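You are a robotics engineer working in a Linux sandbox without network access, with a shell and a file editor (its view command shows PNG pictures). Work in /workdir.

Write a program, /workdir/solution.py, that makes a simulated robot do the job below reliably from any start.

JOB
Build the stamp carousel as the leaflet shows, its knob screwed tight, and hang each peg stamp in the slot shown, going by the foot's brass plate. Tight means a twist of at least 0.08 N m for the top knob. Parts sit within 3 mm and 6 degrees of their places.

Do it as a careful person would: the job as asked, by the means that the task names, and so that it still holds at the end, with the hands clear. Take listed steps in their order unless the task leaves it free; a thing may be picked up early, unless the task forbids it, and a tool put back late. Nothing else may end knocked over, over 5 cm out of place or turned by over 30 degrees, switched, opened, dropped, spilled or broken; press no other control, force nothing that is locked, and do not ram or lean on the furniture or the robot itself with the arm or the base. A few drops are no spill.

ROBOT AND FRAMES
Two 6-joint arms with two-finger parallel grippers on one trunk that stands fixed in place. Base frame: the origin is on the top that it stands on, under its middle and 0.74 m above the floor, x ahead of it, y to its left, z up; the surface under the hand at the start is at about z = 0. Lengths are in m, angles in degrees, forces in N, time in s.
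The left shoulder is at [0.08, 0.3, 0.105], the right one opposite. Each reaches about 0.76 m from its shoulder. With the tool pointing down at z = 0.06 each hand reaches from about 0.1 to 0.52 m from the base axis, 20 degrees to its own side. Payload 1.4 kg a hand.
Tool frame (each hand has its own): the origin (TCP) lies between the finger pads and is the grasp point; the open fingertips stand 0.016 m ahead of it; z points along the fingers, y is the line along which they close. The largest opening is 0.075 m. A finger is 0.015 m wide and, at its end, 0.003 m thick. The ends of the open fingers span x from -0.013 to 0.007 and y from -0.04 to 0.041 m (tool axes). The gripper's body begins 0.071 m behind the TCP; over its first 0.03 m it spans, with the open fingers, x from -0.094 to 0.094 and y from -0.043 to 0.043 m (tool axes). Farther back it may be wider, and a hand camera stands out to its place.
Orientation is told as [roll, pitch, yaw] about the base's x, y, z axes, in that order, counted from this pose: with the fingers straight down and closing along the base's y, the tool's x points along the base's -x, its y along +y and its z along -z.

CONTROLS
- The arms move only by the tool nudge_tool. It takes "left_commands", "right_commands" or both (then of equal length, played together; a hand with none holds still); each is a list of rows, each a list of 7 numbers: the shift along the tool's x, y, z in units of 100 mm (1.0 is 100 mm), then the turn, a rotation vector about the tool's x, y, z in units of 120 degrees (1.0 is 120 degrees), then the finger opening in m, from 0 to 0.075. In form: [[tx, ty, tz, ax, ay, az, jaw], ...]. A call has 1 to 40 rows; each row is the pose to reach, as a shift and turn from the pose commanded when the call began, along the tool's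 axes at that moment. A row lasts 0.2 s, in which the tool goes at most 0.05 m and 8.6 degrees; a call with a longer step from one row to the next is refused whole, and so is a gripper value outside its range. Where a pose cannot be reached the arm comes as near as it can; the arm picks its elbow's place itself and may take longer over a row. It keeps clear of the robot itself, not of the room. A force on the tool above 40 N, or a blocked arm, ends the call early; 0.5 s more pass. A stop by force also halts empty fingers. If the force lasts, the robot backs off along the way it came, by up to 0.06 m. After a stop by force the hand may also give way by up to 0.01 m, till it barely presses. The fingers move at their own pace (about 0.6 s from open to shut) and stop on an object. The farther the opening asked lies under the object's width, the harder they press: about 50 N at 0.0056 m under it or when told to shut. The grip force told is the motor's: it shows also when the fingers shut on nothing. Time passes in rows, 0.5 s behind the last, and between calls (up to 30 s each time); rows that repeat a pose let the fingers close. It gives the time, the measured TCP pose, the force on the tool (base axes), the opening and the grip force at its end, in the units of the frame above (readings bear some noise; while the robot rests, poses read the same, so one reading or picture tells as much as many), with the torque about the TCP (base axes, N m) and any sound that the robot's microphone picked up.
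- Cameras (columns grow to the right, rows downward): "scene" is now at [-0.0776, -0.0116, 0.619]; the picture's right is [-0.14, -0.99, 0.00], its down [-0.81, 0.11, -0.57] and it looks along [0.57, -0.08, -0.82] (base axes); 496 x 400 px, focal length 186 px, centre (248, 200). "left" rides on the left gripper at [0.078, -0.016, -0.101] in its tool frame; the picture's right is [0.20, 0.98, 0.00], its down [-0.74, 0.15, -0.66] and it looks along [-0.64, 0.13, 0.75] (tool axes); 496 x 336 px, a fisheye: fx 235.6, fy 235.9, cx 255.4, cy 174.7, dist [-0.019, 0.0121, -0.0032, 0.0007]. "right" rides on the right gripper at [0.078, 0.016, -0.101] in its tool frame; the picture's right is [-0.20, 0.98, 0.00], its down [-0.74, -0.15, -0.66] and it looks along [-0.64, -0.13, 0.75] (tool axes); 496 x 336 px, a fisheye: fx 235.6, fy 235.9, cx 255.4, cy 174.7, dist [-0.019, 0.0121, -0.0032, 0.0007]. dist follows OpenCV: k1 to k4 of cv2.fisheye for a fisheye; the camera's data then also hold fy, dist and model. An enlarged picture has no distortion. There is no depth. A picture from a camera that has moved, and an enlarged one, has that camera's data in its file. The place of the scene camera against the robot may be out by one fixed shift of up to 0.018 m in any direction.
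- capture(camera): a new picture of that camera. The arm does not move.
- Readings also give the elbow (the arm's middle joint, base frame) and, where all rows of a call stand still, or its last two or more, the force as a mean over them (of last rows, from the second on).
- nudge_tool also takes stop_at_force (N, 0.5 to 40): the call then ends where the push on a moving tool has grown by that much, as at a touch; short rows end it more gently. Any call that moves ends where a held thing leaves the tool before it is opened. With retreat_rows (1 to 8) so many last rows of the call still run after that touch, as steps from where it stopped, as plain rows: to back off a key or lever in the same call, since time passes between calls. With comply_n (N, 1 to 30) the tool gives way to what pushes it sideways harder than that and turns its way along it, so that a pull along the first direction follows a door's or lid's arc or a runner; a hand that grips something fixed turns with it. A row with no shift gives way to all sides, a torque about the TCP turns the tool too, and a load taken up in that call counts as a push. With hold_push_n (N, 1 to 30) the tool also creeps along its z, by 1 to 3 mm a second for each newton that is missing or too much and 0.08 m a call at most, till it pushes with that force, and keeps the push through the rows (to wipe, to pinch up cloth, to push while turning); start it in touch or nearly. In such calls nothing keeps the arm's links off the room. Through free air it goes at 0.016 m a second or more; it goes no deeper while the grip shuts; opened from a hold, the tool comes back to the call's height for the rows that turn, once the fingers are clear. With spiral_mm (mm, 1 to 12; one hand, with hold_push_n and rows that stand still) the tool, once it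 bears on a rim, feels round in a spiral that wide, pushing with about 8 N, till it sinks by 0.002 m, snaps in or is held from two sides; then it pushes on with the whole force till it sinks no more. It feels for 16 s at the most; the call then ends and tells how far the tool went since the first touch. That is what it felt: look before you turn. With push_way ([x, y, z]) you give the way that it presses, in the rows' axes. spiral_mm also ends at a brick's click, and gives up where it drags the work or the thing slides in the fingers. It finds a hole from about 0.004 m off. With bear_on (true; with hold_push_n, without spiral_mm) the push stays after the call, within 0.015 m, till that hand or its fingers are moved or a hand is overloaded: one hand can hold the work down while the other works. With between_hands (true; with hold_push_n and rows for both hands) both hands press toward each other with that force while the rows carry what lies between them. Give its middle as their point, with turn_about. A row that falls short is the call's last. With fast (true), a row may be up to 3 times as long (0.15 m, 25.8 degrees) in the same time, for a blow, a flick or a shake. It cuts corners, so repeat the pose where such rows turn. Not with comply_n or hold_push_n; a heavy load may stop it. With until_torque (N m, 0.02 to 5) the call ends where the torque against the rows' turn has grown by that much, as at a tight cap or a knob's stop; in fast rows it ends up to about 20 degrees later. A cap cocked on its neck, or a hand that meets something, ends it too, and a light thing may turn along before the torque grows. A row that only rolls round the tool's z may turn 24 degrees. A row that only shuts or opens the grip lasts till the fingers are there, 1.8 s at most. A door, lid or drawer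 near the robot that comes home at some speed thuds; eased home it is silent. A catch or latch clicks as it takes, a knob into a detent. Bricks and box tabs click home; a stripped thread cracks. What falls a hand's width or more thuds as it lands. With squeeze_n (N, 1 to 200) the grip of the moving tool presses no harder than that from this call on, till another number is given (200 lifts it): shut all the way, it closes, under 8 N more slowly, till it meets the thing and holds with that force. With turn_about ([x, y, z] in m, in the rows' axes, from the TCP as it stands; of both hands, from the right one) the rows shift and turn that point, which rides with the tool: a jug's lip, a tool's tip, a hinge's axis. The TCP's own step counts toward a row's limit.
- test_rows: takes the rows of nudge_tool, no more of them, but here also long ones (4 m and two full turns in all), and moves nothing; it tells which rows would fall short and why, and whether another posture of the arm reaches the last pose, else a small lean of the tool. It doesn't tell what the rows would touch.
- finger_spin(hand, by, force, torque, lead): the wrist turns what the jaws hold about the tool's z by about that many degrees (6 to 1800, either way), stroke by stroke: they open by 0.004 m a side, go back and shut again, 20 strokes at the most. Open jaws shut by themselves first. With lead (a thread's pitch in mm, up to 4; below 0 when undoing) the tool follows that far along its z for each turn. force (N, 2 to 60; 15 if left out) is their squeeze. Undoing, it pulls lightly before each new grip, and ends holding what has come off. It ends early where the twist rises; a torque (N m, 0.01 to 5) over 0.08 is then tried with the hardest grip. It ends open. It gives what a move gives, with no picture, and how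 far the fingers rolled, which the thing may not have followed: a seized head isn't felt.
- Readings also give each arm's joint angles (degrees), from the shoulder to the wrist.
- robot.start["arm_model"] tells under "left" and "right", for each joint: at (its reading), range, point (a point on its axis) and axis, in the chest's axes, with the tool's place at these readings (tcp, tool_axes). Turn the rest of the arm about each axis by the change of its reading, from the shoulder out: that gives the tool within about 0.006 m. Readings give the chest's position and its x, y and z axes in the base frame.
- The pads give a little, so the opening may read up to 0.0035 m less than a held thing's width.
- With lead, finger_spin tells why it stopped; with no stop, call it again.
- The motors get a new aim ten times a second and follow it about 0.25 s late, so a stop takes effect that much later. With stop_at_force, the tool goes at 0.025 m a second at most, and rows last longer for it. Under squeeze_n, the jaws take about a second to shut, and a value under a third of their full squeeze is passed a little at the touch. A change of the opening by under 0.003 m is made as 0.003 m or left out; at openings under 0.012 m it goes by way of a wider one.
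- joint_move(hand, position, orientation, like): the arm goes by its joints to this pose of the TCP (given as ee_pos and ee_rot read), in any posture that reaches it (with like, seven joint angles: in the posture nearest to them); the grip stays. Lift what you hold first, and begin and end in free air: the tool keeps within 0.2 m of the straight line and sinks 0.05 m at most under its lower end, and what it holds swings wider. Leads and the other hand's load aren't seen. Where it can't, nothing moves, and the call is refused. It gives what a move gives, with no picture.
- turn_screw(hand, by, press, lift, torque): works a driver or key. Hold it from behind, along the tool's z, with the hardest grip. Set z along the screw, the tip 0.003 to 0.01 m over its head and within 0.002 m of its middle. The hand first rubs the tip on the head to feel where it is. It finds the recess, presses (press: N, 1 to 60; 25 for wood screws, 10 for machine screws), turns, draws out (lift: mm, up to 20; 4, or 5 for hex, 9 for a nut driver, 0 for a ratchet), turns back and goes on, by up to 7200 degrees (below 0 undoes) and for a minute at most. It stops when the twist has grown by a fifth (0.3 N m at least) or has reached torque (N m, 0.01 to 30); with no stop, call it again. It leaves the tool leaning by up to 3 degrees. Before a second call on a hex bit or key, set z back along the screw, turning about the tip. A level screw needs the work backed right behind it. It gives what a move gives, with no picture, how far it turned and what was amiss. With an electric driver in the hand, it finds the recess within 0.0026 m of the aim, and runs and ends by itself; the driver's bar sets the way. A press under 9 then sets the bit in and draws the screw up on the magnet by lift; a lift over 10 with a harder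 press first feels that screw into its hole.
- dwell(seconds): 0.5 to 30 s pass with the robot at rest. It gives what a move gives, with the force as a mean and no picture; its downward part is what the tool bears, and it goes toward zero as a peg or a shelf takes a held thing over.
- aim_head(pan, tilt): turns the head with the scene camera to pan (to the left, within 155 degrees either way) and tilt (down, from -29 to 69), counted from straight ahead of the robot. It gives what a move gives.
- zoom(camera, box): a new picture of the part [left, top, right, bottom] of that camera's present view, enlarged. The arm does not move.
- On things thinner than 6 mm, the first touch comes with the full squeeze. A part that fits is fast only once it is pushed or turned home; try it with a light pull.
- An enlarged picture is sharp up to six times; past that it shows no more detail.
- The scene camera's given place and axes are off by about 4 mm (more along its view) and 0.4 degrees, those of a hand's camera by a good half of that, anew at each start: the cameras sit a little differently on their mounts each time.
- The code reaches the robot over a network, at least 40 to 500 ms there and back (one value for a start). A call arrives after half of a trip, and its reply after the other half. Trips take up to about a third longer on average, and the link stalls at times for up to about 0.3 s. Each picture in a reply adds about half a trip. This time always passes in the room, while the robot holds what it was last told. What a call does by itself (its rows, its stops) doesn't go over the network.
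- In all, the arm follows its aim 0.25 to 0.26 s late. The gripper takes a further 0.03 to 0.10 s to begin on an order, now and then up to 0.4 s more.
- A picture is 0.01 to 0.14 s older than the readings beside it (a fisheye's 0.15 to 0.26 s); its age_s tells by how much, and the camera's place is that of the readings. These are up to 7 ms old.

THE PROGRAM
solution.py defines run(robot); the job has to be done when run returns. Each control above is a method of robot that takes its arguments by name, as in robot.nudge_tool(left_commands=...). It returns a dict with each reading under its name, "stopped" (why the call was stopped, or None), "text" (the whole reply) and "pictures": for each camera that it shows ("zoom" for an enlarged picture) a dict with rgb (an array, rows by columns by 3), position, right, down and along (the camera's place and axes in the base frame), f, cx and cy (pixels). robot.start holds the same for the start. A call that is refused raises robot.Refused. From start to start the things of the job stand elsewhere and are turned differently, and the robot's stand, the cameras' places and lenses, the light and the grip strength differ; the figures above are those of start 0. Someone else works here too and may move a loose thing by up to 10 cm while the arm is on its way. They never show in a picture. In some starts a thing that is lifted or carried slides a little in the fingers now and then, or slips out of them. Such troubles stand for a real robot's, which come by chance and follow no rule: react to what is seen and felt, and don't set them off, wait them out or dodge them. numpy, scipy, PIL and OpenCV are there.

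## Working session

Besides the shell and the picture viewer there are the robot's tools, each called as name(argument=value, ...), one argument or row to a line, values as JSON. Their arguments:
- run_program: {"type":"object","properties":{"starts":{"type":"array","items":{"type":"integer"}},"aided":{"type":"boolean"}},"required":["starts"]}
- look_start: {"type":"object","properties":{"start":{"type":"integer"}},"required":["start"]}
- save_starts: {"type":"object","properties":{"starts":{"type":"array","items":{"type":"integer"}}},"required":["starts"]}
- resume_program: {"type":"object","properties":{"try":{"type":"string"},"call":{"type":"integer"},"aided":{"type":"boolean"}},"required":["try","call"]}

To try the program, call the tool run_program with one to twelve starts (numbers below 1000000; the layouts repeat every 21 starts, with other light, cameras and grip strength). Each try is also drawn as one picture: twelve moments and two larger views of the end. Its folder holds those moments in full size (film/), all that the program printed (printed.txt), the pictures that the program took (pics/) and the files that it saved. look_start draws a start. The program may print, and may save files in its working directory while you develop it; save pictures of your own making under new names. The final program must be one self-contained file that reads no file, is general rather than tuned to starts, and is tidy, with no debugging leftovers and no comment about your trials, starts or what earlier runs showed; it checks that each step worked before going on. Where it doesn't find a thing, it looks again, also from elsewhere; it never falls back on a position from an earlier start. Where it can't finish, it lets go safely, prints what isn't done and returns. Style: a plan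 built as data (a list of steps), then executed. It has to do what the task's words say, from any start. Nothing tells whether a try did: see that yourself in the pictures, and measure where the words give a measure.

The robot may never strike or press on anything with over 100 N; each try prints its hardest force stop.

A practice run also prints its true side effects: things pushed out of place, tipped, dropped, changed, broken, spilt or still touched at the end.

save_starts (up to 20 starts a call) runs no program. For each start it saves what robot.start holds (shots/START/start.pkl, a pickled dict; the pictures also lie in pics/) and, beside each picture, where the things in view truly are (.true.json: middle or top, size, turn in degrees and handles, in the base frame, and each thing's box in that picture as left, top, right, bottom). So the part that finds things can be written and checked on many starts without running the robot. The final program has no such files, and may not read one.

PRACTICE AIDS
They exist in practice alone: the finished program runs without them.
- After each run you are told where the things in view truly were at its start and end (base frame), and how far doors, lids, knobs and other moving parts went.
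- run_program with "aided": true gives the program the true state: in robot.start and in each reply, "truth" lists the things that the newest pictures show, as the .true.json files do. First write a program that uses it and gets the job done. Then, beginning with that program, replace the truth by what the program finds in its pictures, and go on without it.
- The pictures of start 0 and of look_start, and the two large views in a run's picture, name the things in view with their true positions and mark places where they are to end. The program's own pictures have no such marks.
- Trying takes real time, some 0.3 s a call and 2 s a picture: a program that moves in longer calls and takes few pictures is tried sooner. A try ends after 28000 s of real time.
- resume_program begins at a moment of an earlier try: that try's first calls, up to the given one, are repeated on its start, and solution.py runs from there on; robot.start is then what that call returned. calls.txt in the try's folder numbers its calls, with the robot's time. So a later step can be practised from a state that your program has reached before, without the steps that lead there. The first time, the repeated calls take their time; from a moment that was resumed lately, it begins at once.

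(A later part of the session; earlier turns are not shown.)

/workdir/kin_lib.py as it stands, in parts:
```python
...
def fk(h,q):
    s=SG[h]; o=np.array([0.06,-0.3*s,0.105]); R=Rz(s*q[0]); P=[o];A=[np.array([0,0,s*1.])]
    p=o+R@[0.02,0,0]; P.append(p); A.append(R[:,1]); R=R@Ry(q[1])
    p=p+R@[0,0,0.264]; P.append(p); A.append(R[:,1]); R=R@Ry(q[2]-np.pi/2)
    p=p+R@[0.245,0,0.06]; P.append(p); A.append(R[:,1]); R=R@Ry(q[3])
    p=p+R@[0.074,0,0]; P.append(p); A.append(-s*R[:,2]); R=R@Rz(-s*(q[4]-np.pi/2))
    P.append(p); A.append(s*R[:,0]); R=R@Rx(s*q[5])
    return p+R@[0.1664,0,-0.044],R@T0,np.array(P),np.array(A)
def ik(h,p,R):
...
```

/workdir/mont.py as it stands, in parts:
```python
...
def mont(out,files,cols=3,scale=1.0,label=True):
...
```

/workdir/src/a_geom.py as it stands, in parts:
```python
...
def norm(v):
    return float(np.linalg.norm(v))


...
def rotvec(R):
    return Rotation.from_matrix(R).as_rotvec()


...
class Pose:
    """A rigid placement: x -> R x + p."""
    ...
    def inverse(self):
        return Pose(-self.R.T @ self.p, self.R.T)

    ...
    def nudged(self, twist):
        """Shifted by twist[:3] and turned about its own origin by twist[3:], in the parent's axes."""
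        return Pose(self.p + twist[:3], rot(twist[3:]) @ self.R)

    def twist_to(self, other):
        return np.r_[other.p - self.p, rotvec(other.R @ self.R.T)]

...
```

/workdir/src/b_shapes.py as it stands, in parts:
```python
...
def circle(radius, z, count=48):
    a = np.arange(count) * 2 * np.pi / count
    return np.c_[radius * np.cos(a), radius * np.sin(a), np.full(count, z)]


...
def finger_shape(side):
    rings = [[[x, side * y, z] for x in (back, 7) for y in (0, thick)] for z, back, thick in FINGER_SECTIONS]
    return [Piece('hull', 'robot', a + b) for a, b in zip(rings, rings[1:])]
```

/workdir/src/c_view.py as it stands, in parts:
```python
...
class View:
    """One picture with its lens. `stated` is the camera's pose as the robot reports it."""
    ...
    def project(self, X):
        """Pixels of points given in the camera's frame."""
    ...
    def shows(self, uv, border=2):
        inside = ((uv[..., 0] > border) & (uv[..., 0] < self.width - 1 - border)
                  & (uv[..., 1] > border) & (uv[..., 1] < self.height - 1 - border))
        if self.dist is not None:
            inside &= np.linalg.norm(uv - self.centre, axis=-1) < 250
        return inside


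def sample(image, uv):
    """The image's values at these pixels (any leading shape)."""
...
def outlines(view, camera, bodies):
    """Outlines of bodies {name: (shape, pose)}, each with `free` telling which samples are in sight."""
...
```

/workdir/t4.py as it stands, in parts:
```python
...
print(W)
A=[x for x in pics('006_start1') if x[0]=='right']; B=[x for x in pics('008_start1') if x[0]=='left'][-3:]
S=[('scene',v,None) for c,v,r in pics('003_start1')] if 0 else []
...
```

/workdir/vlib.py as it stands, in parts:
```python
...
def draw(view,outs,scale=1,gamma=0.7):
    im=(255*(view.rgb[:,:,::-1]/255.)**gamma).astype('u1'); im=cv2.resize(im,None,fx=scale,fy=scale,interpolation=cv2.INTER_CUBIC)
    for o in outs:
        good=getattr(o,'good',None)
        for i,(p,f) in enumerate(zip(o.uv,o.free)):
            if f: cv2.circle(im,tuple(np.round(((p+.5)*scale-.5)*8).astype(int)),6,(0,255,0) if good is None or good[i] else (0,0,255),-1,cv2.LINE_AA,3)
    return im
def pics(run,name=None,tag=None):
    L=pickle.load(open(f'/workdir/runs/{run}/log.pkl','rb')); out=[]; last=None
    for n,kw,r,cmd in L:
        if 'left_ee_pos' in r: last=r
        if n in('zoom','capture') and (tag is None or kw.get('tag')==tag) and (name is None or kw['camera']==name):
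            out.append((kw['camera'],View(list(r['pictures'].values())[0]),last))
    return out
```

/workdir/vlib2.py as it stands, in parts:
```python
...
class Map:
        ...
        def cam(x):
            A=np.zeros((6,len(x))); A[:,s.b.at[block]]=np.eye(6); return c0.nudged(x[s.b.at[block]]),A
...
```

```bash
cd /workdir && cat kin_lib.py devlib.py vlib.py vlib2.py t5.py
```

```text
import numpy as np
def rv(v):
    v=np.asarray(v,float); t=np.linalg.norm(v)
    if t<1e-12: return np.eye(3)
    k=v/t; K=np.array([[0,-k[2],k[1]],[k[2],0,-k[0]],[-k[1],k[0],0]])
    return np.eye(3)+np.sin(t)*K+(1-np.cos(t))*K@K
def Rx(a): c,s=np.cos(a),np.sin(a); return np.array([[1,0,0],[0,c,-s],[0,s,c]])
def Ry(a): c,s=np.cos(a),np.sin(a); return np.array([[c,0,s],[0,1,0],[-s,0,c]])
def Rz(a): c,s=np.cos(a),np.sin(a); return np.array([[c,-s,0],[s,c,0],[0,0,1]])
DOWN=np.diag([-1.,1,-1])
T0=np.array([[0,0,1.],[0,1,0],[-1,0,0]])
LO=np.radians([-148,-88,2,-88,2,-118]); HI=np.radians([173,118,175,88,178,118])
SG={'left':-1,'right':1}
def fk(h,q):
    s=SG[h]; o=np.array([0.06,-0.3*s,0.105]); R=Rz(s*q[0]); P=[o];A=[np.array([0,0,s*1.])]
    p=o+R@[0.02,0,0]; P.append(p); A.append(R[:,1]); R=R@Ry(q[1])
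    p=p+R@[0,0,0.264]; P.append(p); A.append(R[:,1]); R=R@Ry(q[2]-np.pi/2)
    p=p+R@[0.245,0,0.06]; P.append(p); A.append(R[:,1]); R=R@Ry(q[3])
    p=p+R@[0.074,0,0]; P.append(p); A.append(-s*R[:,2]); R=R@Rz(-s*(q[4]-np.pi/2))
    P.append(p); A.append(s*R[:,0]); R=R@Rx(s*q[5])
    return p+R@[0.1664,0,-0.044],R@T0,np.array(P),np.array(A)
def ik(h,p,R):
    s=SG[h]; W=p-0.1664*R[:,2]-0.044*R[:,0]-np.array([0.06,-0.3*s,0.105])
    az=np.arctan2(W[1],W[0]); M=Rz(-az)@R@T0.T
    b=np.arcsin(np.clip(M[1,0],-1,1)); a=np.arctan2(-M[2,0],M[0,0]); c=np.arctan2(-M[1,2],M[1,1])
    r=np.hypot(W[0],W[1])-0.02-0.074*np.cos(a); z=W[2]+0.074*np.sin(a)
    L1,L2=0.264,np.hypot(0.245,0.06); d=np.hypot(r,z)
    if d>L1+L2-1e-4 or d<0.03: return None
    q2=np.arctan2(r,z)-np.arccos((L1*L1+d*d-L2*L2)/(2*L1*d))
    bend=np.pi-np.arccos((L1*L1+L2*L2-d*d)/(2*L1*L2))
    q3=bend+np.arctan2(0.06,0.245)
    return np.array([s*az,q2,q3,a-q2-(q3-np.pi/2),np.pi/2-s*b,s*c])
def margin(q):
    return -99 if q is None else np.degrees(min((q-LO).min(),(HI-q).min()))
def tool(yaw,tilt): return Rz(np.radians(yaw))@Ry(-np.radians(tilt))@DOWN
import pickle, time
from scipy.spatial.transform import Rotation as Rot
def eul2R(e): return Rot.from_euler('xyz',e,degrees=True).as_matrix()@DOWN
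def R2eul(R): return Rot.from_matrix(R@DOWN.T).as_euler('xyz',degrees=True)
def logR(R): return Rot.from_matrix(R).as_rotvec()
def proj(p, P):
    d=np.array(P)-p['position']; z=d@p['along']
    return np.array([p['cx']+p['f']*(d@p['right'])/z, p['cy']+p['f']*(d@p['down'])/z])
class Dev:
    def __init__(s,robot):
        s.robot=robot; s.last=robot.start; s.log=[('start',{},robot.start,None)]; s.cmd={}; s.jaw={'left':.075,'right':.075}
        s.scene=robot.start['pictures'].get('scene')
    def call(s,name,tag=None,**kw):
        t=time.time()
        r=getattr(s.robot,name)(**kw); r['wall']=time.time()-t
        s.log.append((name,dict(kw,tag=tag),r,{k:(v[0].copy(),v[1].copy()) for k,v in s.cmd.items()}))
        if 'left_ee_pos' in r: s.last=r
        if 'scene' in r.get('pictures',{}): s.scene=r['pictures']['scene']
        return r
    def pose(s,h): return np.array(s.last[h+'_ee_pos']),eul2R(s.last[h+'_ee_rot'])
    def jm(s,h,p,R,tag=None):
        s.cmd[h]=(np.array(p,float),R)
        return s.call('joint_move',tag=tag,hand=h,position=[float(x) for x in p],orientation=[float(x) for x in R2eul(R)])
    def line(s,h,p,R=None,jaw=None,step=0.03,hold=0,tag=None,**kw):
        p0,R0=s.cmd[h]; R=R0 if R is None else R; p=np.array(p,float)
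        if jaw is not None: s.jaw[h]=jaw
        d=R0.T@(p-p0); w=logR(R0.T@R)
        n=int(max(1,np.ceil(np.linalg.norm(d)/step),np.ceil(np.degrees(np.linalg.norm(w))/7)))
        rows=[[*(d*10*k/n),*(np.degrees(w)/120*k/n),s.jaw[h]] for k in range(1,n+1)]
        rows+=[rows[-1]]*hold
        s.cmd[h]=(p,R)
        return s.call('nudge_tool',tag=tag,**{h+'_commands':[[float(x) for x in r] for r in rows]},**kw)
    def zs(s,P,f=1500,tag=None):
        p=s.scene; w=496*p['f']/f; c=proj(p,P); h=w*400/496
        c=np.clip(c,[w/2,h/2],[496-w/2,400-h/2])
        return s.call('zoom',tag=tag,camera='scene',box=[c[0]-w/2,c[1]-h/2,c[0]+w/2,c[1]+h/2])
    def save(s): pickle.dump(s.log,open('log.pkl','wb'))
CAM={'left':(np.array([0.078,-0.016,-0.101]),np.array([[0.20,0.98,0],[-0.74,0.15,-0.66],[-0.64,0.13,0.75]]).T),'right':(np.array([0.078,0.016,-0.101]),np.array([[-0.20,0.98,0],[-0.74,-0.15,-0.66],[-0.64,-0.13,0.75]]).T)}
def zh(s,h,P,w=83,tag=None):
    p,R=s.pose(h); c=p+R@CAM[h][0]; v=(R@CAM[h][1]).T@(np.array(P)-c)
    th=np.arctan2(np.hypot(v[0],v[1]),v[2]); u=np.array([255.4,174.7])+235.6*th*v[:2]/np.hypot(v[0],v[1])
    u=np.clip(u,[w/2,w/2],[496-w/2,336-w/2])
    return s.call('zoom',tag=tag,camera=h,box=[u[0]-w/2,u[1]-w/2,u[0]+w/2,u[1]+w/2])
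Dev.zh=zh
import pickle,json,glob,sys
for f in ('a_geom','b_shapes','c_view'): exec(open(f'/workdir/src/{f}.py').read())
from mont import mont
np.set_printoptions(precision=2,suppress=True,linewidth=200)
def truth(start):
    out={}
    for t in json.load(open(f'/workdir/shots/{start}/pics/000_scene.true.json'))['things']:
        n=t['name']; w=n.split()
        k='foot' if 'foot' in n else w[1] if 'collar' in n or 'sleeve' in n or 'stamp' in n else n[0]+'wheel'
        if k in('collar','sleeve'): k+='2' if k+'1' in out else '1'
        out[k]=Pose([t['centre'][0],t['centre'][1],0],rot_z((t['yaw']-90)*DEG))
    return out
def draw(view,outs,scale=1,gamma=0.7):
    im=(255*(view.rgb[:,:,::-1]/255.)**gamma).astype('u1'); im=cv2.resize(im,None,fx=scale,fy=scale,interpolation=cv2.INTER_CUBIC)
    for o in outs:
        good=getattr(o,'good',None)
        for i,(p,f) in enumerate(zip(o.uv,o.free)):
            if f: cv2.circle(im,tuple(np.round(((p+.5)*scale-.5)*8).astype(int)),6,(0,255,0) if good is None or good[i] else (0,0,255),-1,cv2.LINE_AA,3)
    return im
def pics(run,name=None,tag=None):
    L=pickle.load(open(f'/workdir/runs/{run}/log.pkl','rb')); out=[]; last=None
    for n,kw,r,cmd in L:
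        if 'left_ee_pos' in r: last=r
        if n in('zoom','capture') and (tag is None or kw.get('tag')==tag) and (name is None or kw['camera']==name):
            out.append((kw['camera'],View(list(r['pictures'].values())[0]),last))
    return out
exec(open('/workdir/vlib.py').read())
for f in ('d_match','e_belief'): exec(open(f'/workdir/src/{f}.py').read())
def white_of(v):
    g=np.array([[x,y,0] for x in np.arange(0.12,0.52,0.004) for y in np.arange(-0.3,0.3,0.004)])
    X=v.stated.inverse()(g); uv=v.project(X); ok=v.shows(uv)&(X[:,2]>0)
    c=sample(v.rgb.astype('f4'),uv[ok]); L=c.mean(1); ok=(np.ptp(c,axis=1)<0.25*L)
    c=c[ok]; L=L[ok]; return np.median(c[(L>np.percentile(L,45))&(L<np.percentile(L,90))],0)
def drawt(view,traces,scale=1,gamma=0.7):
    im=(255*(view.rgb[:,:,::-1]/255.)**gamma).astype('u1'); im=cv2.resize(im,None,fx=scale,fy=scale,interpolation=cv2.INTER_CUBIC)
    for t in traces:
        for p,s in zip(t.uv,t.support):
            cv2.circle(im,tuple(np.round(((p+.5)*scale-.5)*8).astype(int)),6,(0,255,0) if s>0.15 else (0,0,255),-1,cv2.LINE_AA,3)
    return im
class Map:
    def __init__(s,T,sig=1e-3):
        s.b=Belief(); s.ref=dict(T); s.shape={k:shape_of(k) for k in T}
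        for k in T: s.b.reset(k,[sig,sig,1e-5,1e-5,1e-5,1*DEG if k in('foot','lwheel','swheel') else 1e-5])
    def pose(s,k,x=None): return s.ref[k].nudged((s.b.x if x is None else x)[s.b.at[k]])
    def bodies(s,x):
        out={}
        for k in s.ref:
            A=np.zeros((6,len(x))); A[:,s.b.at[k]]=np.eye(6); out[k]=(s.shape[k],s.pose(k,x),A)
        return out
    def fit(s,v,white,block,commit=True,names=None,cam0=None):
        img=cv2.GaussianBlur((v.rgb/white).astype('f4'),(0,0),0.6); c0=cam0 or v.stated
        def cam(x):
            A=np.zeros((6,len(x))); A[:,s.b.at[block]]=np.eye(6); return c0.nudged(x[s.b.at[block]]),A
        x,P,sup=fit_picture(s.b,v,img,cam,s.bodies,names or list(s.ref))
        if commit: s.b.x,s.b.P=x,P
        return cam(x)[0],P[s.b.at[block],s.b.at[block]],sup
U=np.repeat([1e3,57.3],3)
exec(open('vlib2.py').read())
import kin,time
def eul2R(e): return Rotation.from_euler('xyz',e,degrees=True).as_matrix()@kin.DOWN
def hand(r,h): return Pose(r[h+'_ee_pos'],eul2R(r[h+'_ee_rot']))
FS={s:finger_shape(s) for s in (1,-1)}
out={}
for st in (1,2):
    run=f'007_start{st}'
    T=truth(st) if st==2 else {k:Pose(*p) for k,p in pickle.load(open('T1.pkl','rb')).items()}
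    if st==2: del T['blue']
    m=Map(T); m.b.reset('scene',[.01,.01,.012,.007,.007,.007])
    ws=white_of(pics(run,'scene')[1][1])
    for c,v,r in pics(run,tag='map'): m.fit(v,ws,'scene')
    ims=[]
    for h in ('left','right'):
        w=white_of(pics(run,h)[0][1]); rows=[]
        for i,(c,v,r) in enumerate(pics(run,h,tag='cal')):
            m.b.reset('c',[.004,.004,.004,.035,.035,.035])
            H=hand(r,h); mount=v.stated.inverse()@H
            base=m.bodies
            def bodies(x):
                o=Map.bodies(m,x); cam=v.stated.nudged(x[m.b.at['c']])
                for s in FS: o[f'f{s}']=(FS[s],cam@mount@Pose([0,s*r[h+'_grip_width']/2,0]),None)
                return o
            m.bodies=bodies
            cam,P,sup=m.fit(v,w,'c',commit=False,names=list(T))
            n=sum(s[1] for s in sup.values()); q=sum(s[0]*s[1] for s in sup.values())/max(n,1)
            if q>0.7 and n>120: m.fit(v,w,'c',names=[k for k in sup if sup[k][0]>0.6])
            del m.bodies
            rows.append(dict(stated=(v.stated.p,v.stated.R),cam=(cam.p,cam.R),P=P,n=n,q=q,r={k:x for k,x in r.items() if k!='pictures'}))
            if st==1 and i<26 and h=='left':
                e=(v.stated@mount).twist_to(cam@mount)
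                print(h[0],i,'%3d %.2f'%(n,q),np.round(np.array(r[h+'_joint angles'])[[0,1,3,4,5,6]]),H.p*1e3,e[:3]*1e3,H.R.T@e[3:]*57.3,np.sqrt(np.diag(P))[[0,3]]*U[[0,3]])
                if i<6: ims.append(drawt(v,m.b.traces,1.3))
        out[st,h]=rows
    if st==1: mont('pics/a.png',ims,3)
pickle.dump(out,open('cal.pkl','wb'))
```

View /workdir/start0/pics/000_scene.png

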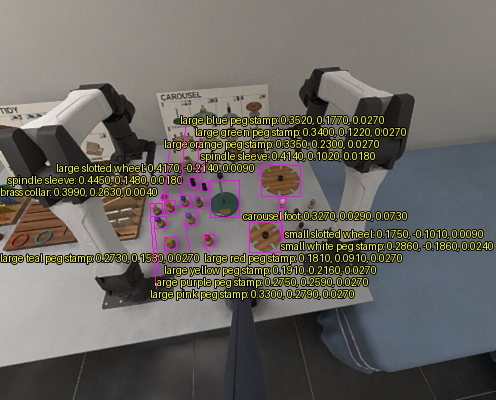

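View /workdir/pics/a.png

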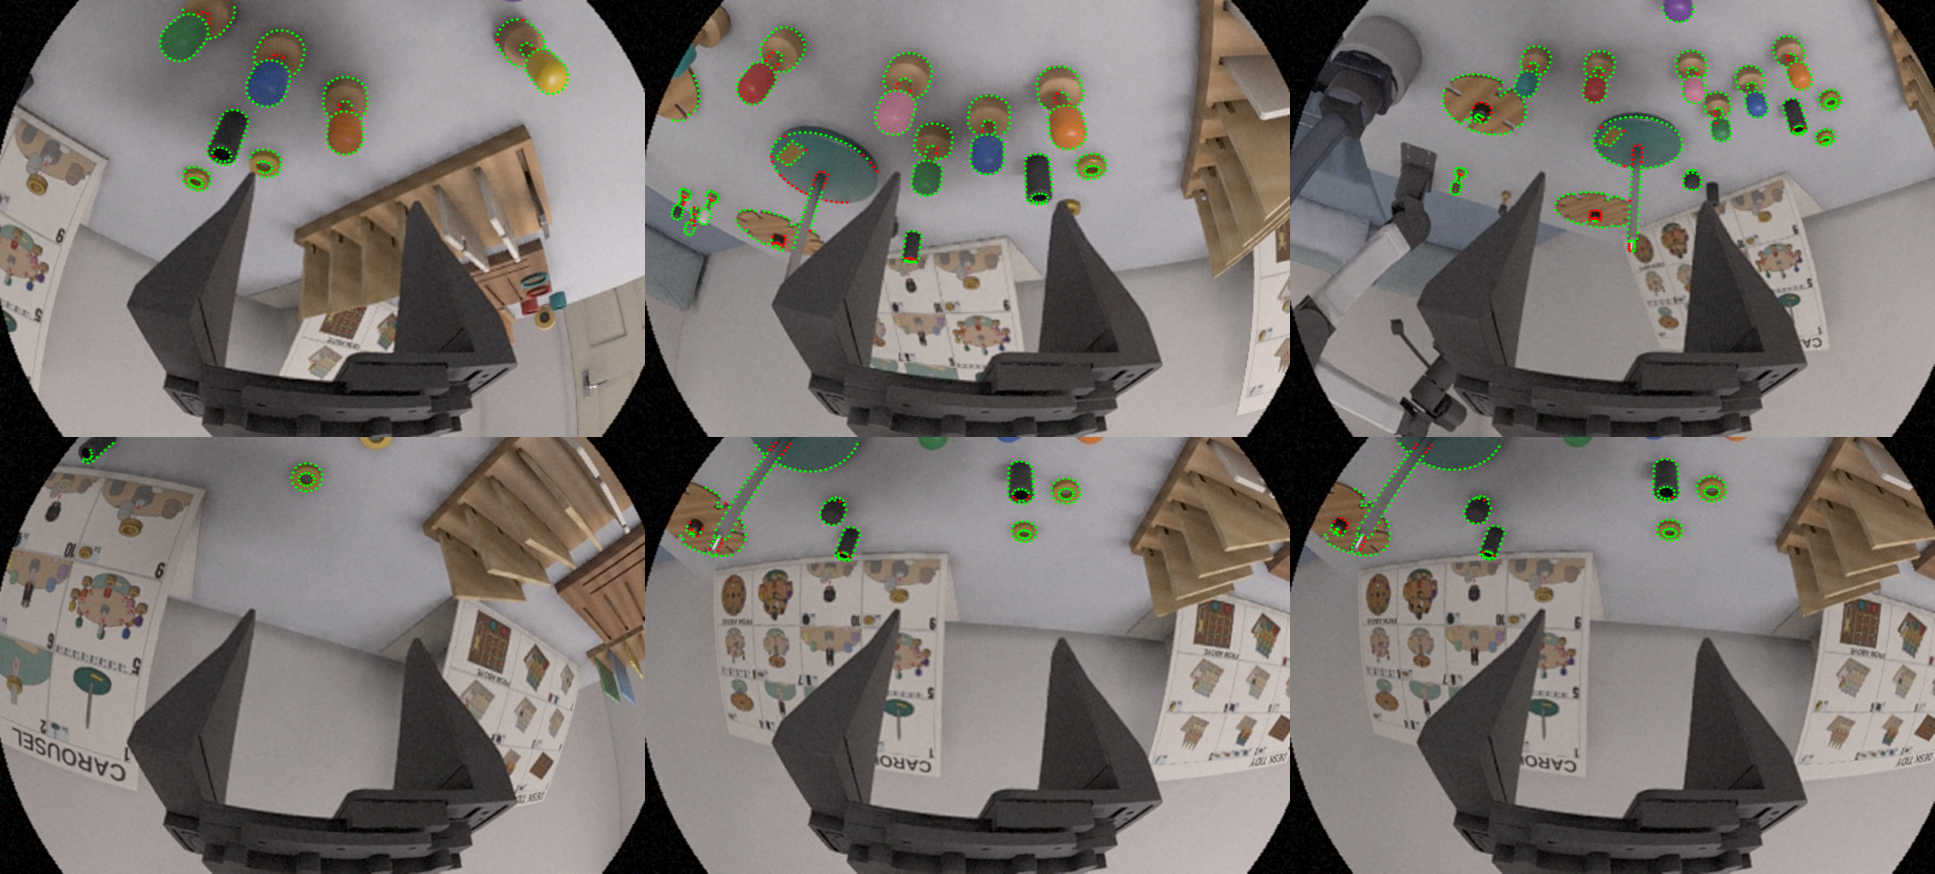

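```bash
cd /workdir && cat exp3.py exp4.py mont.py; ls runs/007_start1 runs/007_start1/pics | head -30; nproc; free -g
```

```text
def run(robot):
    d=Dev(robot)
    rng=np.random.default_rng(1)
    try:
        d.call('aim_head',pan=0,tilt=55); d.call('capture',camera='scene')
        for h in SG: d.cmd[h]=d.pose(h)
        park={'left':([0.22,0.36,0.25],tool(10,35)),'right':([0.22,-0.36,0.25],tool(-10,35))}
        for h in SG: d.line(h,d.cmd[h][0]+[0,0,0.08],tool(0,30)); d.line(h,*park[h])
        d.call('capture',camera='scene')
        for x in (0.2,0.42):
            for y in (0.2,0,-0.2): d.zs([x,y,0.02],1100,tag='map')
        for h in SG:
            s=-SG[h]; n=0
            while n<26:
                p=np.array([rng.uniform(0.2,0.46),s*rng.uniform(-0.05,0.25),rng.choice([0.10,0.14,0.19])])
                az=np.degrees(np.arctan2(p[1]-0.3*s,p[0]-0.06))
                yaw=az+rng.uniform(-60,60); tilt=rng.uniform(10,35)
                R=tool(yaw,tilt); top=np.array([p[0],p[1],0.2])
                if margin(ik(h,p,R))<8 or margin(ik(h,top,R))<4: continue
                cam=p+R@CAM[h][0]
                if p[2]<0.18 and min(np.linalg.norm(q[:2]-[0.335,0.025]) for q in (p,cam,(p+cam)/2))<0.10: continue
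                if h=='left' and p[2]<0.18 and cam[1]>0.29: continue
                if np.linalg.norm(cam[:2]-[0,0])<0.14: continue
                p0,R0=d.cmd[h]
                w=logR(R0.T@R)
                if min(margin(ik(h,np.array([p0[0],p0[1],0.2])*(1-t)+top*t,R0@rv(w*t))) for t in np.linspace(0,1,12))<2: continue
                if p0[2]<0.18: d.line(h,[p0[0],p0[1],0.2])
                d.line(h,top,R); d.line(h,p,hold=2,tag='pose'); n+=1
                d.call('capture',camera=h,tag='cal')
                if n in (5,15):
                    for ax in range(3):
                        for st in (3,3,-3,-3,-3,3):
                            p=p.copy(); p[ax]+=st*1e-3
                            d.line(h,p,hold=2,tag='step'); d.call('capture',camera=h,tag='cal')
            p0,R0=d.cmd[h]; d.line(h,[p0[0],p0[1],0.22],tool(np.degrees(np.arctan2(p0[1]-0.3*s,p0[0]-0.06)),35)); d.line(h,*park[h])
    finally: d.save()
def run(robot):
    d=Dev(robot)
    try:
        d.call('aim_head',pan=0,tilt=40); d.call('capture',camera='scene')
        for h in SG: d.cmd[h]=d.pose(h)
        d.line('left',[0.36,0.25,0.25],tool(-20,40))
        for jaw in (0.075,0.05,0.026,0.0):
            for h in SG:
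                d.line(h,d.cmd[h][0],jaw=jaw,hold=4)
                d.call('capture',camera=h,tag='jaw')
                d.call('zoom',camera=h,box=[130,60,406,336],tag='jaw')
        p=np.array([0.30,0.0,0.33]); y=d.scene['position']-p-[0,0.05,0]; y/=np.linalg.norm(y)
        z=np.array([0,-1.,0]); z-=y*(z@y); z/=np.linalg.norm(z)
        R=np.c_[np.cross(-y,z),-y,z]
        d.line('left',p,R,jaw=0.0,hold=3); d.zs(p+[0,0.07,0],800,tag='side')
        d.line('left',p,R,jaw=0.075,hold=3); d.zs(p+[0,0.07,0],800,tag='side')
        d.zs(p+[0,0.12,0],450,tag='side')
        R=np.c_[-y,np.cross(z,-y),z]
        d.line('left',p,R,hold=3); d.zs(p+[0,0.07,0],800,tag='back')
        d.line('left',p,R,jaw=0.02,hold=3); d.zs(p+[0,0.07,0],800,tag='back')
        d.line('left',[0.2,0.13,0.2],tool(-90,40),jaw=0.075)
        d.line('left',[0.19,0.12,0.10],tool(-90,35),hold=2)
        d.zh('left',[0.167,0.071,0.027],110)
        d.line('left',[0.19,0.12,0.2])
        d.line('left',[0.15,-0.0,0.15],tool(-100,0),hold=2)
        d.zh('left',[0.14,-0.038,0.0],170)
        d.line('left',[0.2,0.13,0.2],tool(-60,30))
        d.line('left',[0.47,0.22,0.2],tool(-10,30))
        d.line('left',[0.48,0.22,0.08],tool(-10,20),hold=2)
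        d.zh('left',[0.482,0.215,0.004],70)
    finally: d.save()
import sys,cv2,numpy as np
def mont(out,files,cols=3,scale=1.0,label=True):
    ims=[]
    for f in files:
        im=cv2.imread(f) if isinstance(f,str) else f
        if scale!=1: im=cv2.resize(im,None,fx=scale,fy=scale,interpolation=cv2.INTER_CUBIC if scale>1 else cv2.INTER_AREA)
        im=im.copy()
        if label and isinstance(f,str): cv2.putText(im,f.split('/')[-1][:-4],(3,14),0,0.45,(0,255,255),1)
        ims.append(im)
    H=max(i.shape[0] for i in ims); W=max(i.shape[1] for i in ims)
    rows=(len(ims)+cols-1)//cols
    o=np.zeros((H*rows,W*cols,3),np.uint8)
    for k,i in enumerate(ims):
        o[k//cols*H:k//cols*H+i.shape[0],k%cols*W:k%cols*W+i.shape[1]]=i
    cv2.imwrite(out,o)
if __name__=='__main__':
    mont(sys.argv[1],sys.argv[4:],int(sys.argv[2]),float(sys.argv[3]))
runs/007_start1:
calls.txt
film
film.png
log.pkl
pics
printed.txt
solution.py

runs/007_start1/pics:
000_left.json
000_left.png
000_right.json
000_right.png
000_scene.json
000_scene.png
002_scene.json
002_scene.png
008_scene.json
008_scene.png
009_zoom.json
009_zoom.png
010_zoom.json
010_zoom.png
011_zoom.json
011_zoom.png
012_zoom.json
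012_zoom.png
013_zoom.json
013_zoom.png
2
               total        used        free      shared  buff/cache   available
Mem:               3           0           3           0           0           3
Swap:              0           0           0
```

```bash
cd /workdir && cat > t6.py <<'EOF'
import os; os.environ['OMP_NUM_THREADS']='1'; os.environ['OPENBLAS_NUM_THREADS']='1'
exec(open('vlib2.py').read())
import kin_lib as K
from scipy.optimize import least_squares
C=pickle.load(open('cal.pkl','rb'))
def eul2R(e): return Rotation.from_euler('xyz',e,degrees=True).as_matrix()@K.DOWN
def gravity(h,q):
    p,R,P,A=K.fk(h,q)
    # rough masses
    ms=[(1,(P[1]+P[2])/2,1.5),(2,(P[2]+P[3])/2,1.0),(3,(P[3]+P[4])/2,0.45),(4,P[4]+0.02*R[:,2],0.4),(5,p-0.11*R[:,2]-0.03*R[:,0],0.7)]
    t=np.zeros(6)
    for j in range(6):
        for k,c,m in ms:
            if k>=j: t[j]+=A[j]@np.cross(c-P[j],[0,0,-9.81*m])
    return t
for key,rows in C.items():
    st,h=key; D=[]; lastq=None; dirn=np.zeros(6)
    for r in rows:
        H=Pose(r['r'][h+'_ee_pos'],eul2R(r['r'][h+'_ee_rot'])); q=K.ik(h,H.p,H.R)
        qr=np.radians(np.array(r['r'][h+'_joint angles'])[[0,1,3,4,5,6]])
        if lastq is not None:
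            dq=q-lastq; dirn=np.where(np.abs(dq)>0.002,np.sign(dq),dirn)
        lastq=q
        S=Pose(*r['stated']); mount=H.inverse()@S
        if r['q']>0.7 and r['n']>60: D.append(dict(q=q,qr=qr,mount=mount,cam=Pose(*r['cam']),P=r['P'],g=gravity(h,q),d=dirn.copy(),n=r['n']))
    print(key,len(D),'q-qr',np.degrees(np.mean([d['q']-d['qr'] for d in D],0)),np.degrees(np.std([d['q']-d['qr'] for d in D],0)), 'mount sd',np.std([d['mount'].p for d in D],0)*1e3)
    def model(x,d):
        q=d['q']+x[:6]+x[12:18]*d['g']+x[18:24]*d['d']
        p,R,_,_=K.fk(h,q)
        return (Pose(p,R)@d['mount'].nudged(x[6:12])).nudged(np.r_[x[24:27],0,0,0])
    for label,on in (('off+he',[1,1,0,0,0]),('+sag',[1,1,1,0,0]),('+sag+back',[1,1,1,1,0]),('+base',[1,1,1,1,1])):
        sig=np.r_[np.full(6,.04)*on[0],np.r_[[.002]*3,[.005]*3]*on[1],np.array([0,.002,.002,.02,.02,.02])*on[2],np.full(6,.005)*on[3],np.full(3,.003)*on[4]]
        def res(u):
            x=u*sig; o=[u]
            for d in D:
                e=model(x,d).twist_to(d['cam']); L=np.linalg.cholesky(d['P']+np.diag([.0005]*3+[.002]*3)**2)
                o.append(np.linalg.solve(L,e))
            return np.concatenate(o)
        s=least_squares(res,np.zeros(27),loss='soft_l1',f_scale=2); x=s.x*sig
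        E=[]
        for d in D:
            if d['n']<120: continue
            mi=d['mount'].inverse(); a=model(x,d)@mi; b=d['cam']@mi; E.append(a.twist_to(b))
        E=np.array(E)
        print('  ',label,'rms',np.sqrt((E**2).mean(0))*U,'off',np.degrees(x[:6]),'he',x[6:12]*U)
        if on[3]: print('       sag deg/Nm',np.degrees(x[12:18]),'back',np.degrees(x[18:24]),'base',x[24:]*1e3)
EOF
python3 t6.py
```

```text
(1, 'left') 61 q-qr [-0.   -0.   -0.02  0.03 -0.01 -0.02] [0.05 0.05 0.06 0.05 0.06 0.05] mount sd [0.51 0.44 0.27]
   off+he rms [0.56 0.74 0.63 0.14 0.1  0.16] off [ 0.25  0.5  -0.62  0.4  -0.13 -3.02] he [ 3.39 -0.96  0.18 -0.15  0.23  0.08]
   +sag rms [0.54 0.74 0.64 0.15 0.1  0.16] off [ 0.24  0.49 -0.47  0.25 -0.12 -3.01] he [ 3.12 -1.02  0.32 -0.14  0.1   0.09]
   +sag+back rms [0.46 0.53 0.63 0.15 0.1  0.13] off [ 0.23  0.43 -0.38  0.18 -0.13 -3.01] he [ 2.93 -1.09  0.19 -0.14  0.14  0.09]
       sag deg/Nm [ 0.    0.01 -0.03  0.44  0.6   0.04] back [-0.1  -0.    0.01  0.01 -0.01  0.02] base [0. 0. 0.]
   +base rms [0.38 0.46 0.56 0.14 0.08 0.13] off [-0.16 -0.3  -0.16  0.56 -0.12 -3.36] he [ 1.89 -1.22 -1.09  0.05  0.14  0.08]
       sag deg/Nm [-0.    0.04 -0.02  0.29  0.62  0.03] back [-0.09 -0.    0.01  0.01 -0.    0.02] base [ 1.54 -2.84 -2.57]
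(1, 'right') 62 q-qr [ 0.   -0.   -0.02  0.03 -0.01  0.  ] [0.04 0.05 0.06 0.05 0.04 0.04] mount sd [0.32 0.19 0.17]
   off+he rms [1.07 0.77 0.77 0.24 0.14 0.15] off [ 0.03  0.04  0.58 -0.17  1.16  0.73] he [-2.96 -2.16 -0.74 -0.07 -0.24  0.09]
   +sag rms [0.9  0.85 0.76 0.22 0.13 0.15] off [ 0.04 -0.21  0.67 -0.07  1.15  0.74] he [-2.6  -2.19  0.67 -0.06 -0.14  0.09]
   +sag+back rms [0.96 0.77 0.74 0.21 0.13 0.14] off [ 0.04 -0.21  0.69 -0.01  1.13  0.73] he [-2.72 -2.2   0.7  -0.05 -0.24  0.09]
       sag deg/Nm [ 0.    0.04 -0.08  0.69  0.91  0.01] back [-0.06 -0.04 -0.01 -0.01 -0.03  0.03] base [0. 0. 0.]
   +base rms [0.59 0.74 0.74 0.22 0.14 0.13] off [ 0.31  0.01 -0.08  0.22  1.02  1.  ] he [-3.43 -1.86 -0.33  0.14 -0.2   0.08]
       sag deg/Nm [-0.    0.02  0.01  0.37  0.34  0.  ] back [-0.07 -0.05 -0.02 -0.01 -0.03  0.03] base [-0.01 -2.38 -2.06]
(2, 'left') 61 q-qr [-0.01 -0.01 -0.03  0.03 -0.   -0.  ] [0.05 0.04 0.05 0.05 0.06 0.05] mount sd [0.27 0.44 0.23]
   off+he rms [0.93 0.9  0.69 0.19 0.18 0.26] off [-0.15 -0.9  -0.18  0.97  0.53  2.89] he [ 2.89  0.82  4.52  0.66  0.12 -0.06]
   +sag rms [0.82 0.92 0.54 0.2  0.15 0.23] off [-0.16 -1.27  0.    0.78  0.57  2.9 ] he [ 2.19  0.62  5.    0.69 -0.11 -0.05]
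   +sag+back rms [0.88 0.84 0.54 0.2  0.14 0.21] off [-0.17 -1.3   0.03  0.7   0.56  2.88] he [ 2.01  0.58  4.78  0.69 -0.1  -0.05]
       sag deg/Nm [-0.    0.07 -0.01  0.7   2.1  -0.07] back [-0.07  0.01  0.02  0.02 -0.02 -0.05] base [0. 0. 0.]
   +base rms [0.48 0.68 0.52 0.19 0.14 0.21] off [ 0.61 -0.76 -0.04  0.32  0.51  3.53] he [ 0.18  0.69  0.8   0.28 -0.08 -0.07]
       sag deg/Nm [ 0.    0.04  0.    0.54  1.55 -0.06] back [-0.09 -0.    0.01  0.02 -0.02 -0.04] base [-0.1   4.55 -2.88]
(2, 'right') 62 q-qr [-0.   -0.   -0.02  0.02 -0.    0.  ] [0.04 0.04 0.05 0.05 0.05 0.05] mount sd [0.24 0.22 0.19]
   off+he rms [0.84 1.85 1.2  0.23 0.17 0.13] off [ 0.64 -1.01  1.66 -2.33 -0.17 -1.19] he [ 2.68  1.03 -1.88  0.66  0.   -0.07]
   +sag rms [0.78 1.97 0.85 0.21 0.17 0.13] off [ 0.71 -1.77  2.27 -2.28 -0.06 -1.13] he [ 2.49  0.73 -0.85  0.57  0.08 -0.06]
   +sag+back rms [0.78 1.95 0.83 0.21 0.18 0.1 ] off [ 0.73 -1.75  2.31 -2.15 -0.08 -1.13] he [ 2.19  0.74 -0.7   0.58 -0.07 -0.06]
       sag deg/Nm [ 0.    0.11 -0.14  0.43  0.65  0.04] back [-0.06 -0.04 -0.03 -0.02 -0.05  0.03] base [0. 0. 0.]
   +base rms [0.49 0.52 0.67 0.16 0.13 0.1 ] off [-0.16  0.1  -0.33 -1.95  0.07 -2.03] he [ 2.17 -0.79  0.02  0.21 -0.01  0.02]
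       sag deg/Nm [0.   0.03 0.06 0.18 0.25 0.02] back [-0.08 -0.04 -0.02 -0.03 -0.05  0.01] base [-9.71  2.12 -0.01]
```

```bash
cd /workdir && cat > t7.py <<'EOF'
exec(open('vlib2.py').read())
import kin_lib as K
def eul2R(e): return Rotation.from_euler('xyz',e,degrees=True).as_matrix()@K.DOWN
def hand(r,h): return Pose(r[h+'_ee_pos'],eul2R(r[h+'_ee_rot']))
FS={s:finger_shape(s) for s in (1,-1)}
ims=[]
for st in range(8):
    r=pickle.load(open(f'shots/{st}/start.pkl','rb'))
    for h in ('left','right'):
        p=r['pictures'][h]; v=View(p); H=hand(r,h); m=H.inverse()@v.stated
        print(st,h,m.p*1e3,np.degrees(rotvec(m.R)),v.f,v.centre,p['position'],p['along']) if h=='left' else 0
        if st<3:
            o=outlines(v,v.stated,{f'f{s}':(FS[s],H@Pose([0,s*r[h+'_grip_width']/2,0])) for s in FS})
            for k in o: k.free[:]=True
            ims.append(draw(v,o,2)[180:620,170:860])
mont('pics/a.png',ims,3)
EOF
python3 t7.py
```

```text
0 left [  77.68  -15.4  -100.51] [-34.52 -27.91  74.67] [235.6 235.9] [255.4 174.7] [0.32 0.28 0.23] [ 0.64  0.14 -0.75]
1 left [  79.28  -16.94 -100.65] [-34.33 -27.9   74.71] [235.6 235.9] [255.4 174.7] [0.32 0.28 0.23] [ 0.64  0.13 -0.75]
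2 left [  76.88  -16.12 -100.61] [-34.32 -27.94  74.73] [235.6 235.9] [255.4 174.7] [0.32 0.28 0.23] [ 0.65  0.13 -0.75]
3 left [  77.41  -16.9  -100.94] [-34.3  -27.96  74.73] [235.6 235.9] [255.4 174.7] [0.32 0.28 0.23] [ 0.64  0.13 -0.75]
4 left [  77.    -16.12 -100.41] [-34.3  -27.9   74.72] [235.6 235.9] [255.4 174.7] [0.32 0.28 0.23] [ 0.64  0.13 -0.76]
5 left [  79.2   -15.71 -100.71] [-34.22 -27.95  74.73] [235.6 235.9] [255.4 174.7] [0.32 0.28 0.23] [ 0.64  0.13 -0.76]
6 left [  77.1   -15.52 -100.81] [-34.36 -27.93  74.76] [235.6 235.9] [255.4 174.7] [0.32 0.28 0.23] [ 0.64  0.13 -0.76]
7 left [  77.18  -16.14 -100.8 ] [-34.34 -28.03  74.67] [235.6 235.9] [255.4 174.7] [0.32 0.28 0.24] [ 0.64  0.13 -0.76]
```

View /workdir/pics/a.png

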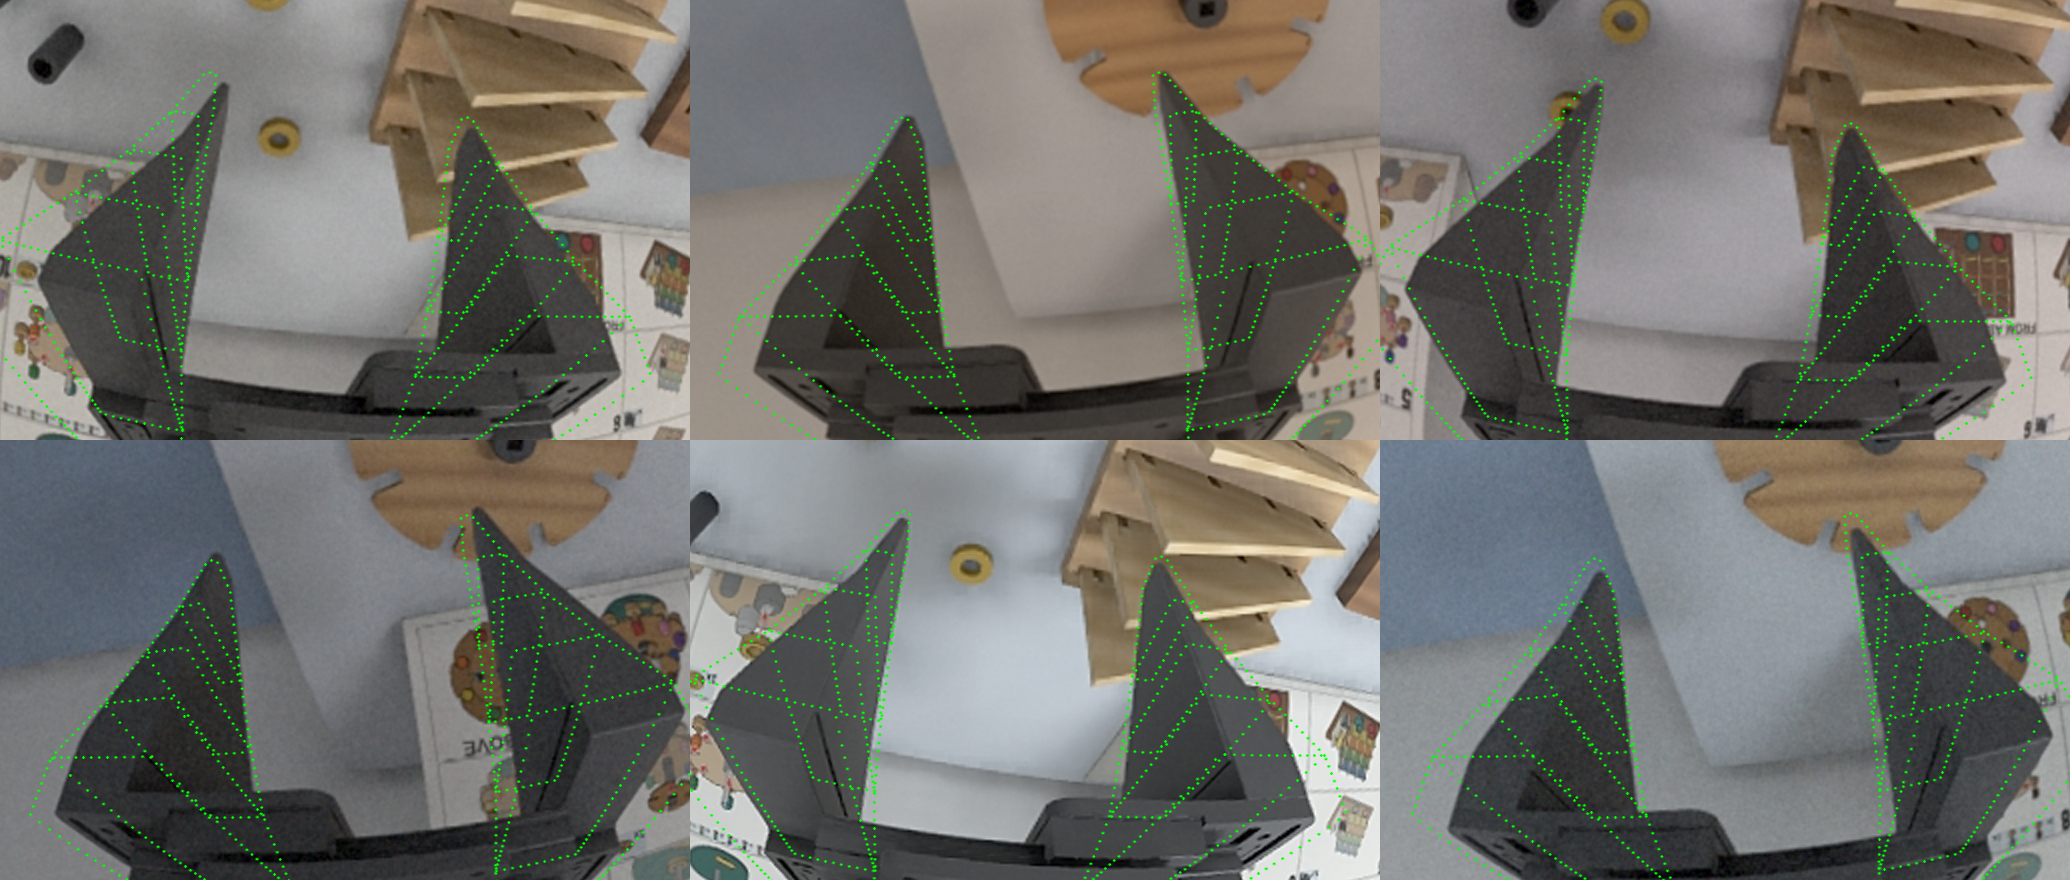

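```bash
cd /workdir && cat > t8.py <<'EOF'
import os; os.environ['OMP_NUM_THREADS']='1'; os.environ['OPENBLAS_NUM_THREADS']='1'
exec(open('vlib2.py').read())
import kin_lib as K
from scipy.optimize import least_squares
def eul2R(e): return Rotation.from_euler('xyz',e,degrees=True).as_matrix()@K.DOWN
def hand(r,h): return Pose(r[h+'_ee_pos'],eul2R(r[h+'_ee_rot']))
D=[]
for st in range(20):
    r=pickle.load(open(f'shots/{st}/start.pkl','rb'))
    for h in ('left','right'):
        v=View(r['pictures'][h]); D.append((v,hand(r,h).inverse()@v.stated,r[h+'_grip_width'],len(D)))
N=len(D)
for c,v,r in pics('008_start1',tag='jaw'):
    if r[c+'_grip_width']>0.02: D.append((v,hand(r,c).inverse()@v.stated,r[c+'_grip_width'],2+(c=='right')))
ZO=[-50,-30,-12,-4,6,14]; ZB=[13,6,-6,-20,-34]
s0=np.array([28,16,8,6,4.5,3, 16,16, -8,-15,-27,-40,-54, 7,0,0.])
def poly(s):
    return np.array([[s[13],t,z] for t,z in zip(s[:6],ZO)]+[[4,1.5,s[6]],[-2,0,s[7]]]+[[x,s[14],z] for x,z in zip(s[8:13],ZB)])
def samples(s,side,w):
    P=poly(s)*[1,side,1]*MM+[0,side*w/2,0]; t=np.array([.17,.5,.83])[None,:,None]
    return (P[:-1,None]*(1-t)+P[1:,None]*t).reshape(-1,3),np.repeat(P[1:]-P[:-1],3,0)
def pix(d,s,c):
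    v,m,w,k=d; cam=m.nudged(c).inverse(); uv=[];nn=[]
    for side in (1,-1):
        X,T=samples(s,side,w); a=v.project(cam(X)); t=v.project(cam(X+1e-3*T))-a; t/=np.linalg.norm(t,axis=1,keepdims=True)
        uv.append(a); nn.append(-side*np.c_[t[:,1],-t[:,0]])
    return np.vstack(uv),np.vstack(nn)
sig=np.array([.0023]*3+[.004]*3); s=s0.copy(); C=np.zeros((N,6))
imgs=[cv2.GaussianBlur((d[0].rgb/np.percentile(d[0].rgb,85)).astype('f4'),(0,0),0.6) for d in D]
for it,(reach,sc) in enumerate(((12,4),(8,2),(5,1),(4,.5),(3,.4))):
    n=len(s)+6*N; Hs=np.diag(np.r_[1/np.array([4,4,3,2,1.5,1,.4,.7,2,3,3,3,4,.7,.3,1])**2,np.tile(1/sig**2,N)]); g=-Hs@np.r_[s-s0,C.ravel()]; R=[]
    for d,img in zip(D,imgs):
        k=d[3]; uv,nn=pix(d,s,C[k]); st=np.arange(-reach-2,reach+3)
        pr=sample(img,uv[:,None]+st[:,None]*nn[:,None]).mean(-1); sl=(pr[:,2:]-pr[:,:-2]); sl=sl*(pr[:,:-2]<0.55)
        i=np.clip(sl[:,1:-1].argmax(1)+1,1,sl.shape[1]-2); a=np.arange(len(i)); l,m_,r_=[(pr[:,2:]-pr[:,:-2])[a,i+j] for j in(-1,0,1)]
        off=st[1:-1][i]+np.clip(.5*(r_-l)/np.maximum(2*m_-l-r_,1e-6),-1,1); px=d[0].f[0]/235
        J=np.zeros((len(uv),n))
        for j in range(len(s)): e=np.zeros(len(s)); e[j]=1e-3; J[:,j]=((pix(d,s+e,C[k])[0]-uv)*nn).sum(1)/1e-3
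        for j in range(6): e=np.zeros(6); e[j]=1e-6; J[:,len(s)+6*k+j]=((pix(d,s,C[k]+e)[0]-uv)*nn).sum(1)/1e-6
        w=(m_>0.06)*d[0].shows(uv)/(1+(off/sc/px)**2)/(sc*px)**2
        Hs+=J.T@(w[:,None]*J); g+=J.T@(w*off); R.append(off/px)
    dx=np.linalg.solve(Hs,g); s+=dx[:len(s)]; C+=dx[len(s):].reshape(-1,6)
    print(np.median(np.abs(R)),s)
print(poly(s).round(1).tolist()); print('mean',C.mean(0)*U,'sd',C.std(0)*U); print(C[2:6]*U); print(np.median(np.abs(R),0)); print(np.sqrt(np.diag(np.linalg.inv(Hs)))[len(s):len(s)+6]*U)
ims=[]
for d in D[:3]+D[-6:-3]:
    im=cv2.resize(d[0].rgb[:,:,::-1],None,fx=1.4,fy=1.4)
    for p in pix(d,s,C[d[3]])[0]: cv2.circle(im,tuple(np.round(((p+.5)*1.4-.5)*8).astype(int)),6,(0,255,0),-1,cv2.LINE_AA,3)
    ims.append(im[:470])
mont('pics/a.png',ims,3)
EOF
python3 t8.py
```

```text
2.7741258790011316 [ 25.67  14.69   7.19   5.77   3.96   2.57  16.44  16.47  -9.56 -15.86 -24.78 -33.57 -44.94   6.4    0.47   0.  ]
0.7051196626066554 [ 23.69  14.4    7.08   5.73   3.94   2.47  16.95  15.96  -9.91 -16.05 -24.86 -33.96 -43.82   5.99   0.55   0.  ]
0.27348580145623363 [ 23.12  14.52   7.19   5.87   4.07   2.63  17.4   15.72  -9.87 -16.02 -24.75 -33.85 -43.76   6.03   0.64   0.  ]
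0.2001043448638936 [ 22.98  14.56   7.24   5.92   4.13   2.7   17.72  15.48  -9.66 -15.79 -24.49 -33.68 -43.77   6.19   0.66   0.  ]
0.17064719935554068 [ 22.94  14.57   7.25   5.94   4.15   2.73  17.83  15.31  -9.43 -15.58 -24.26 -33.53 -43.72   6.29   0.66   0.  ]
[[6.3, 22.9, -50.0], [6.3, 14.6, -30.0], [6.3, 7.3, -12.0], [6.3, 5.9, -4.0], [6.3, 4.1, 6.0], [6.3, 2.7, 14.0], [4.0, 1.5, 17.8], [-2.0, 0.0, 15.3], [-9.4, 0.7, 13.0], [-15.6, 0.7, 6.0], [-24.3, 0.7, -6.0], [-33.5, 0.7, -20.0], [-43.7, 0.7, -34.0]]
mean [ 0.39  0.01 -1.26 -0.04  0.02 -0.02] sd [1.93 1.78 2.14 0.14 0.12 0.11]
[[ 0.38 -1.76 -0.63 -0.02  0.35 -0.43]
 [-3.53 -2.98  0.07  0.02 -0.14  0.06]
 [ 1.23 -0.15 -0.88  0.12 -0.07 -0.15]
 [ 2.51 -0.89  0.91 -0.04  0.1   0.03]]
[0.3  0.26 0.19 0.12 0.14 0.12 0.15 0.13 0.08 0.09 0.1  0.08 0.11 0.12 0.08 0.13 0.18 0.26 0.47 0.16 0.22 0.14 0.23 0.23 0.26 0.24 0.23 0.26 0.22 0.13 0.09 0.12 0.29 0.44 0.72 0.95 0.24 0.14 0.14
 0.14 0.12 0.12 0.07 0.09 0.1  0.1  0.11 0.1  0.08 0.1  0.08 0.17 0.24 0.14 0.34 0.1  0.24 0.14 0.24 0.17 0.2  0.3  0.25 0.28 0.15 0.13 0.11 0.17 0.29 0.48 0.74 0.88]
[0.3  0.45 0.32 0.12 0.15 0.15]
```

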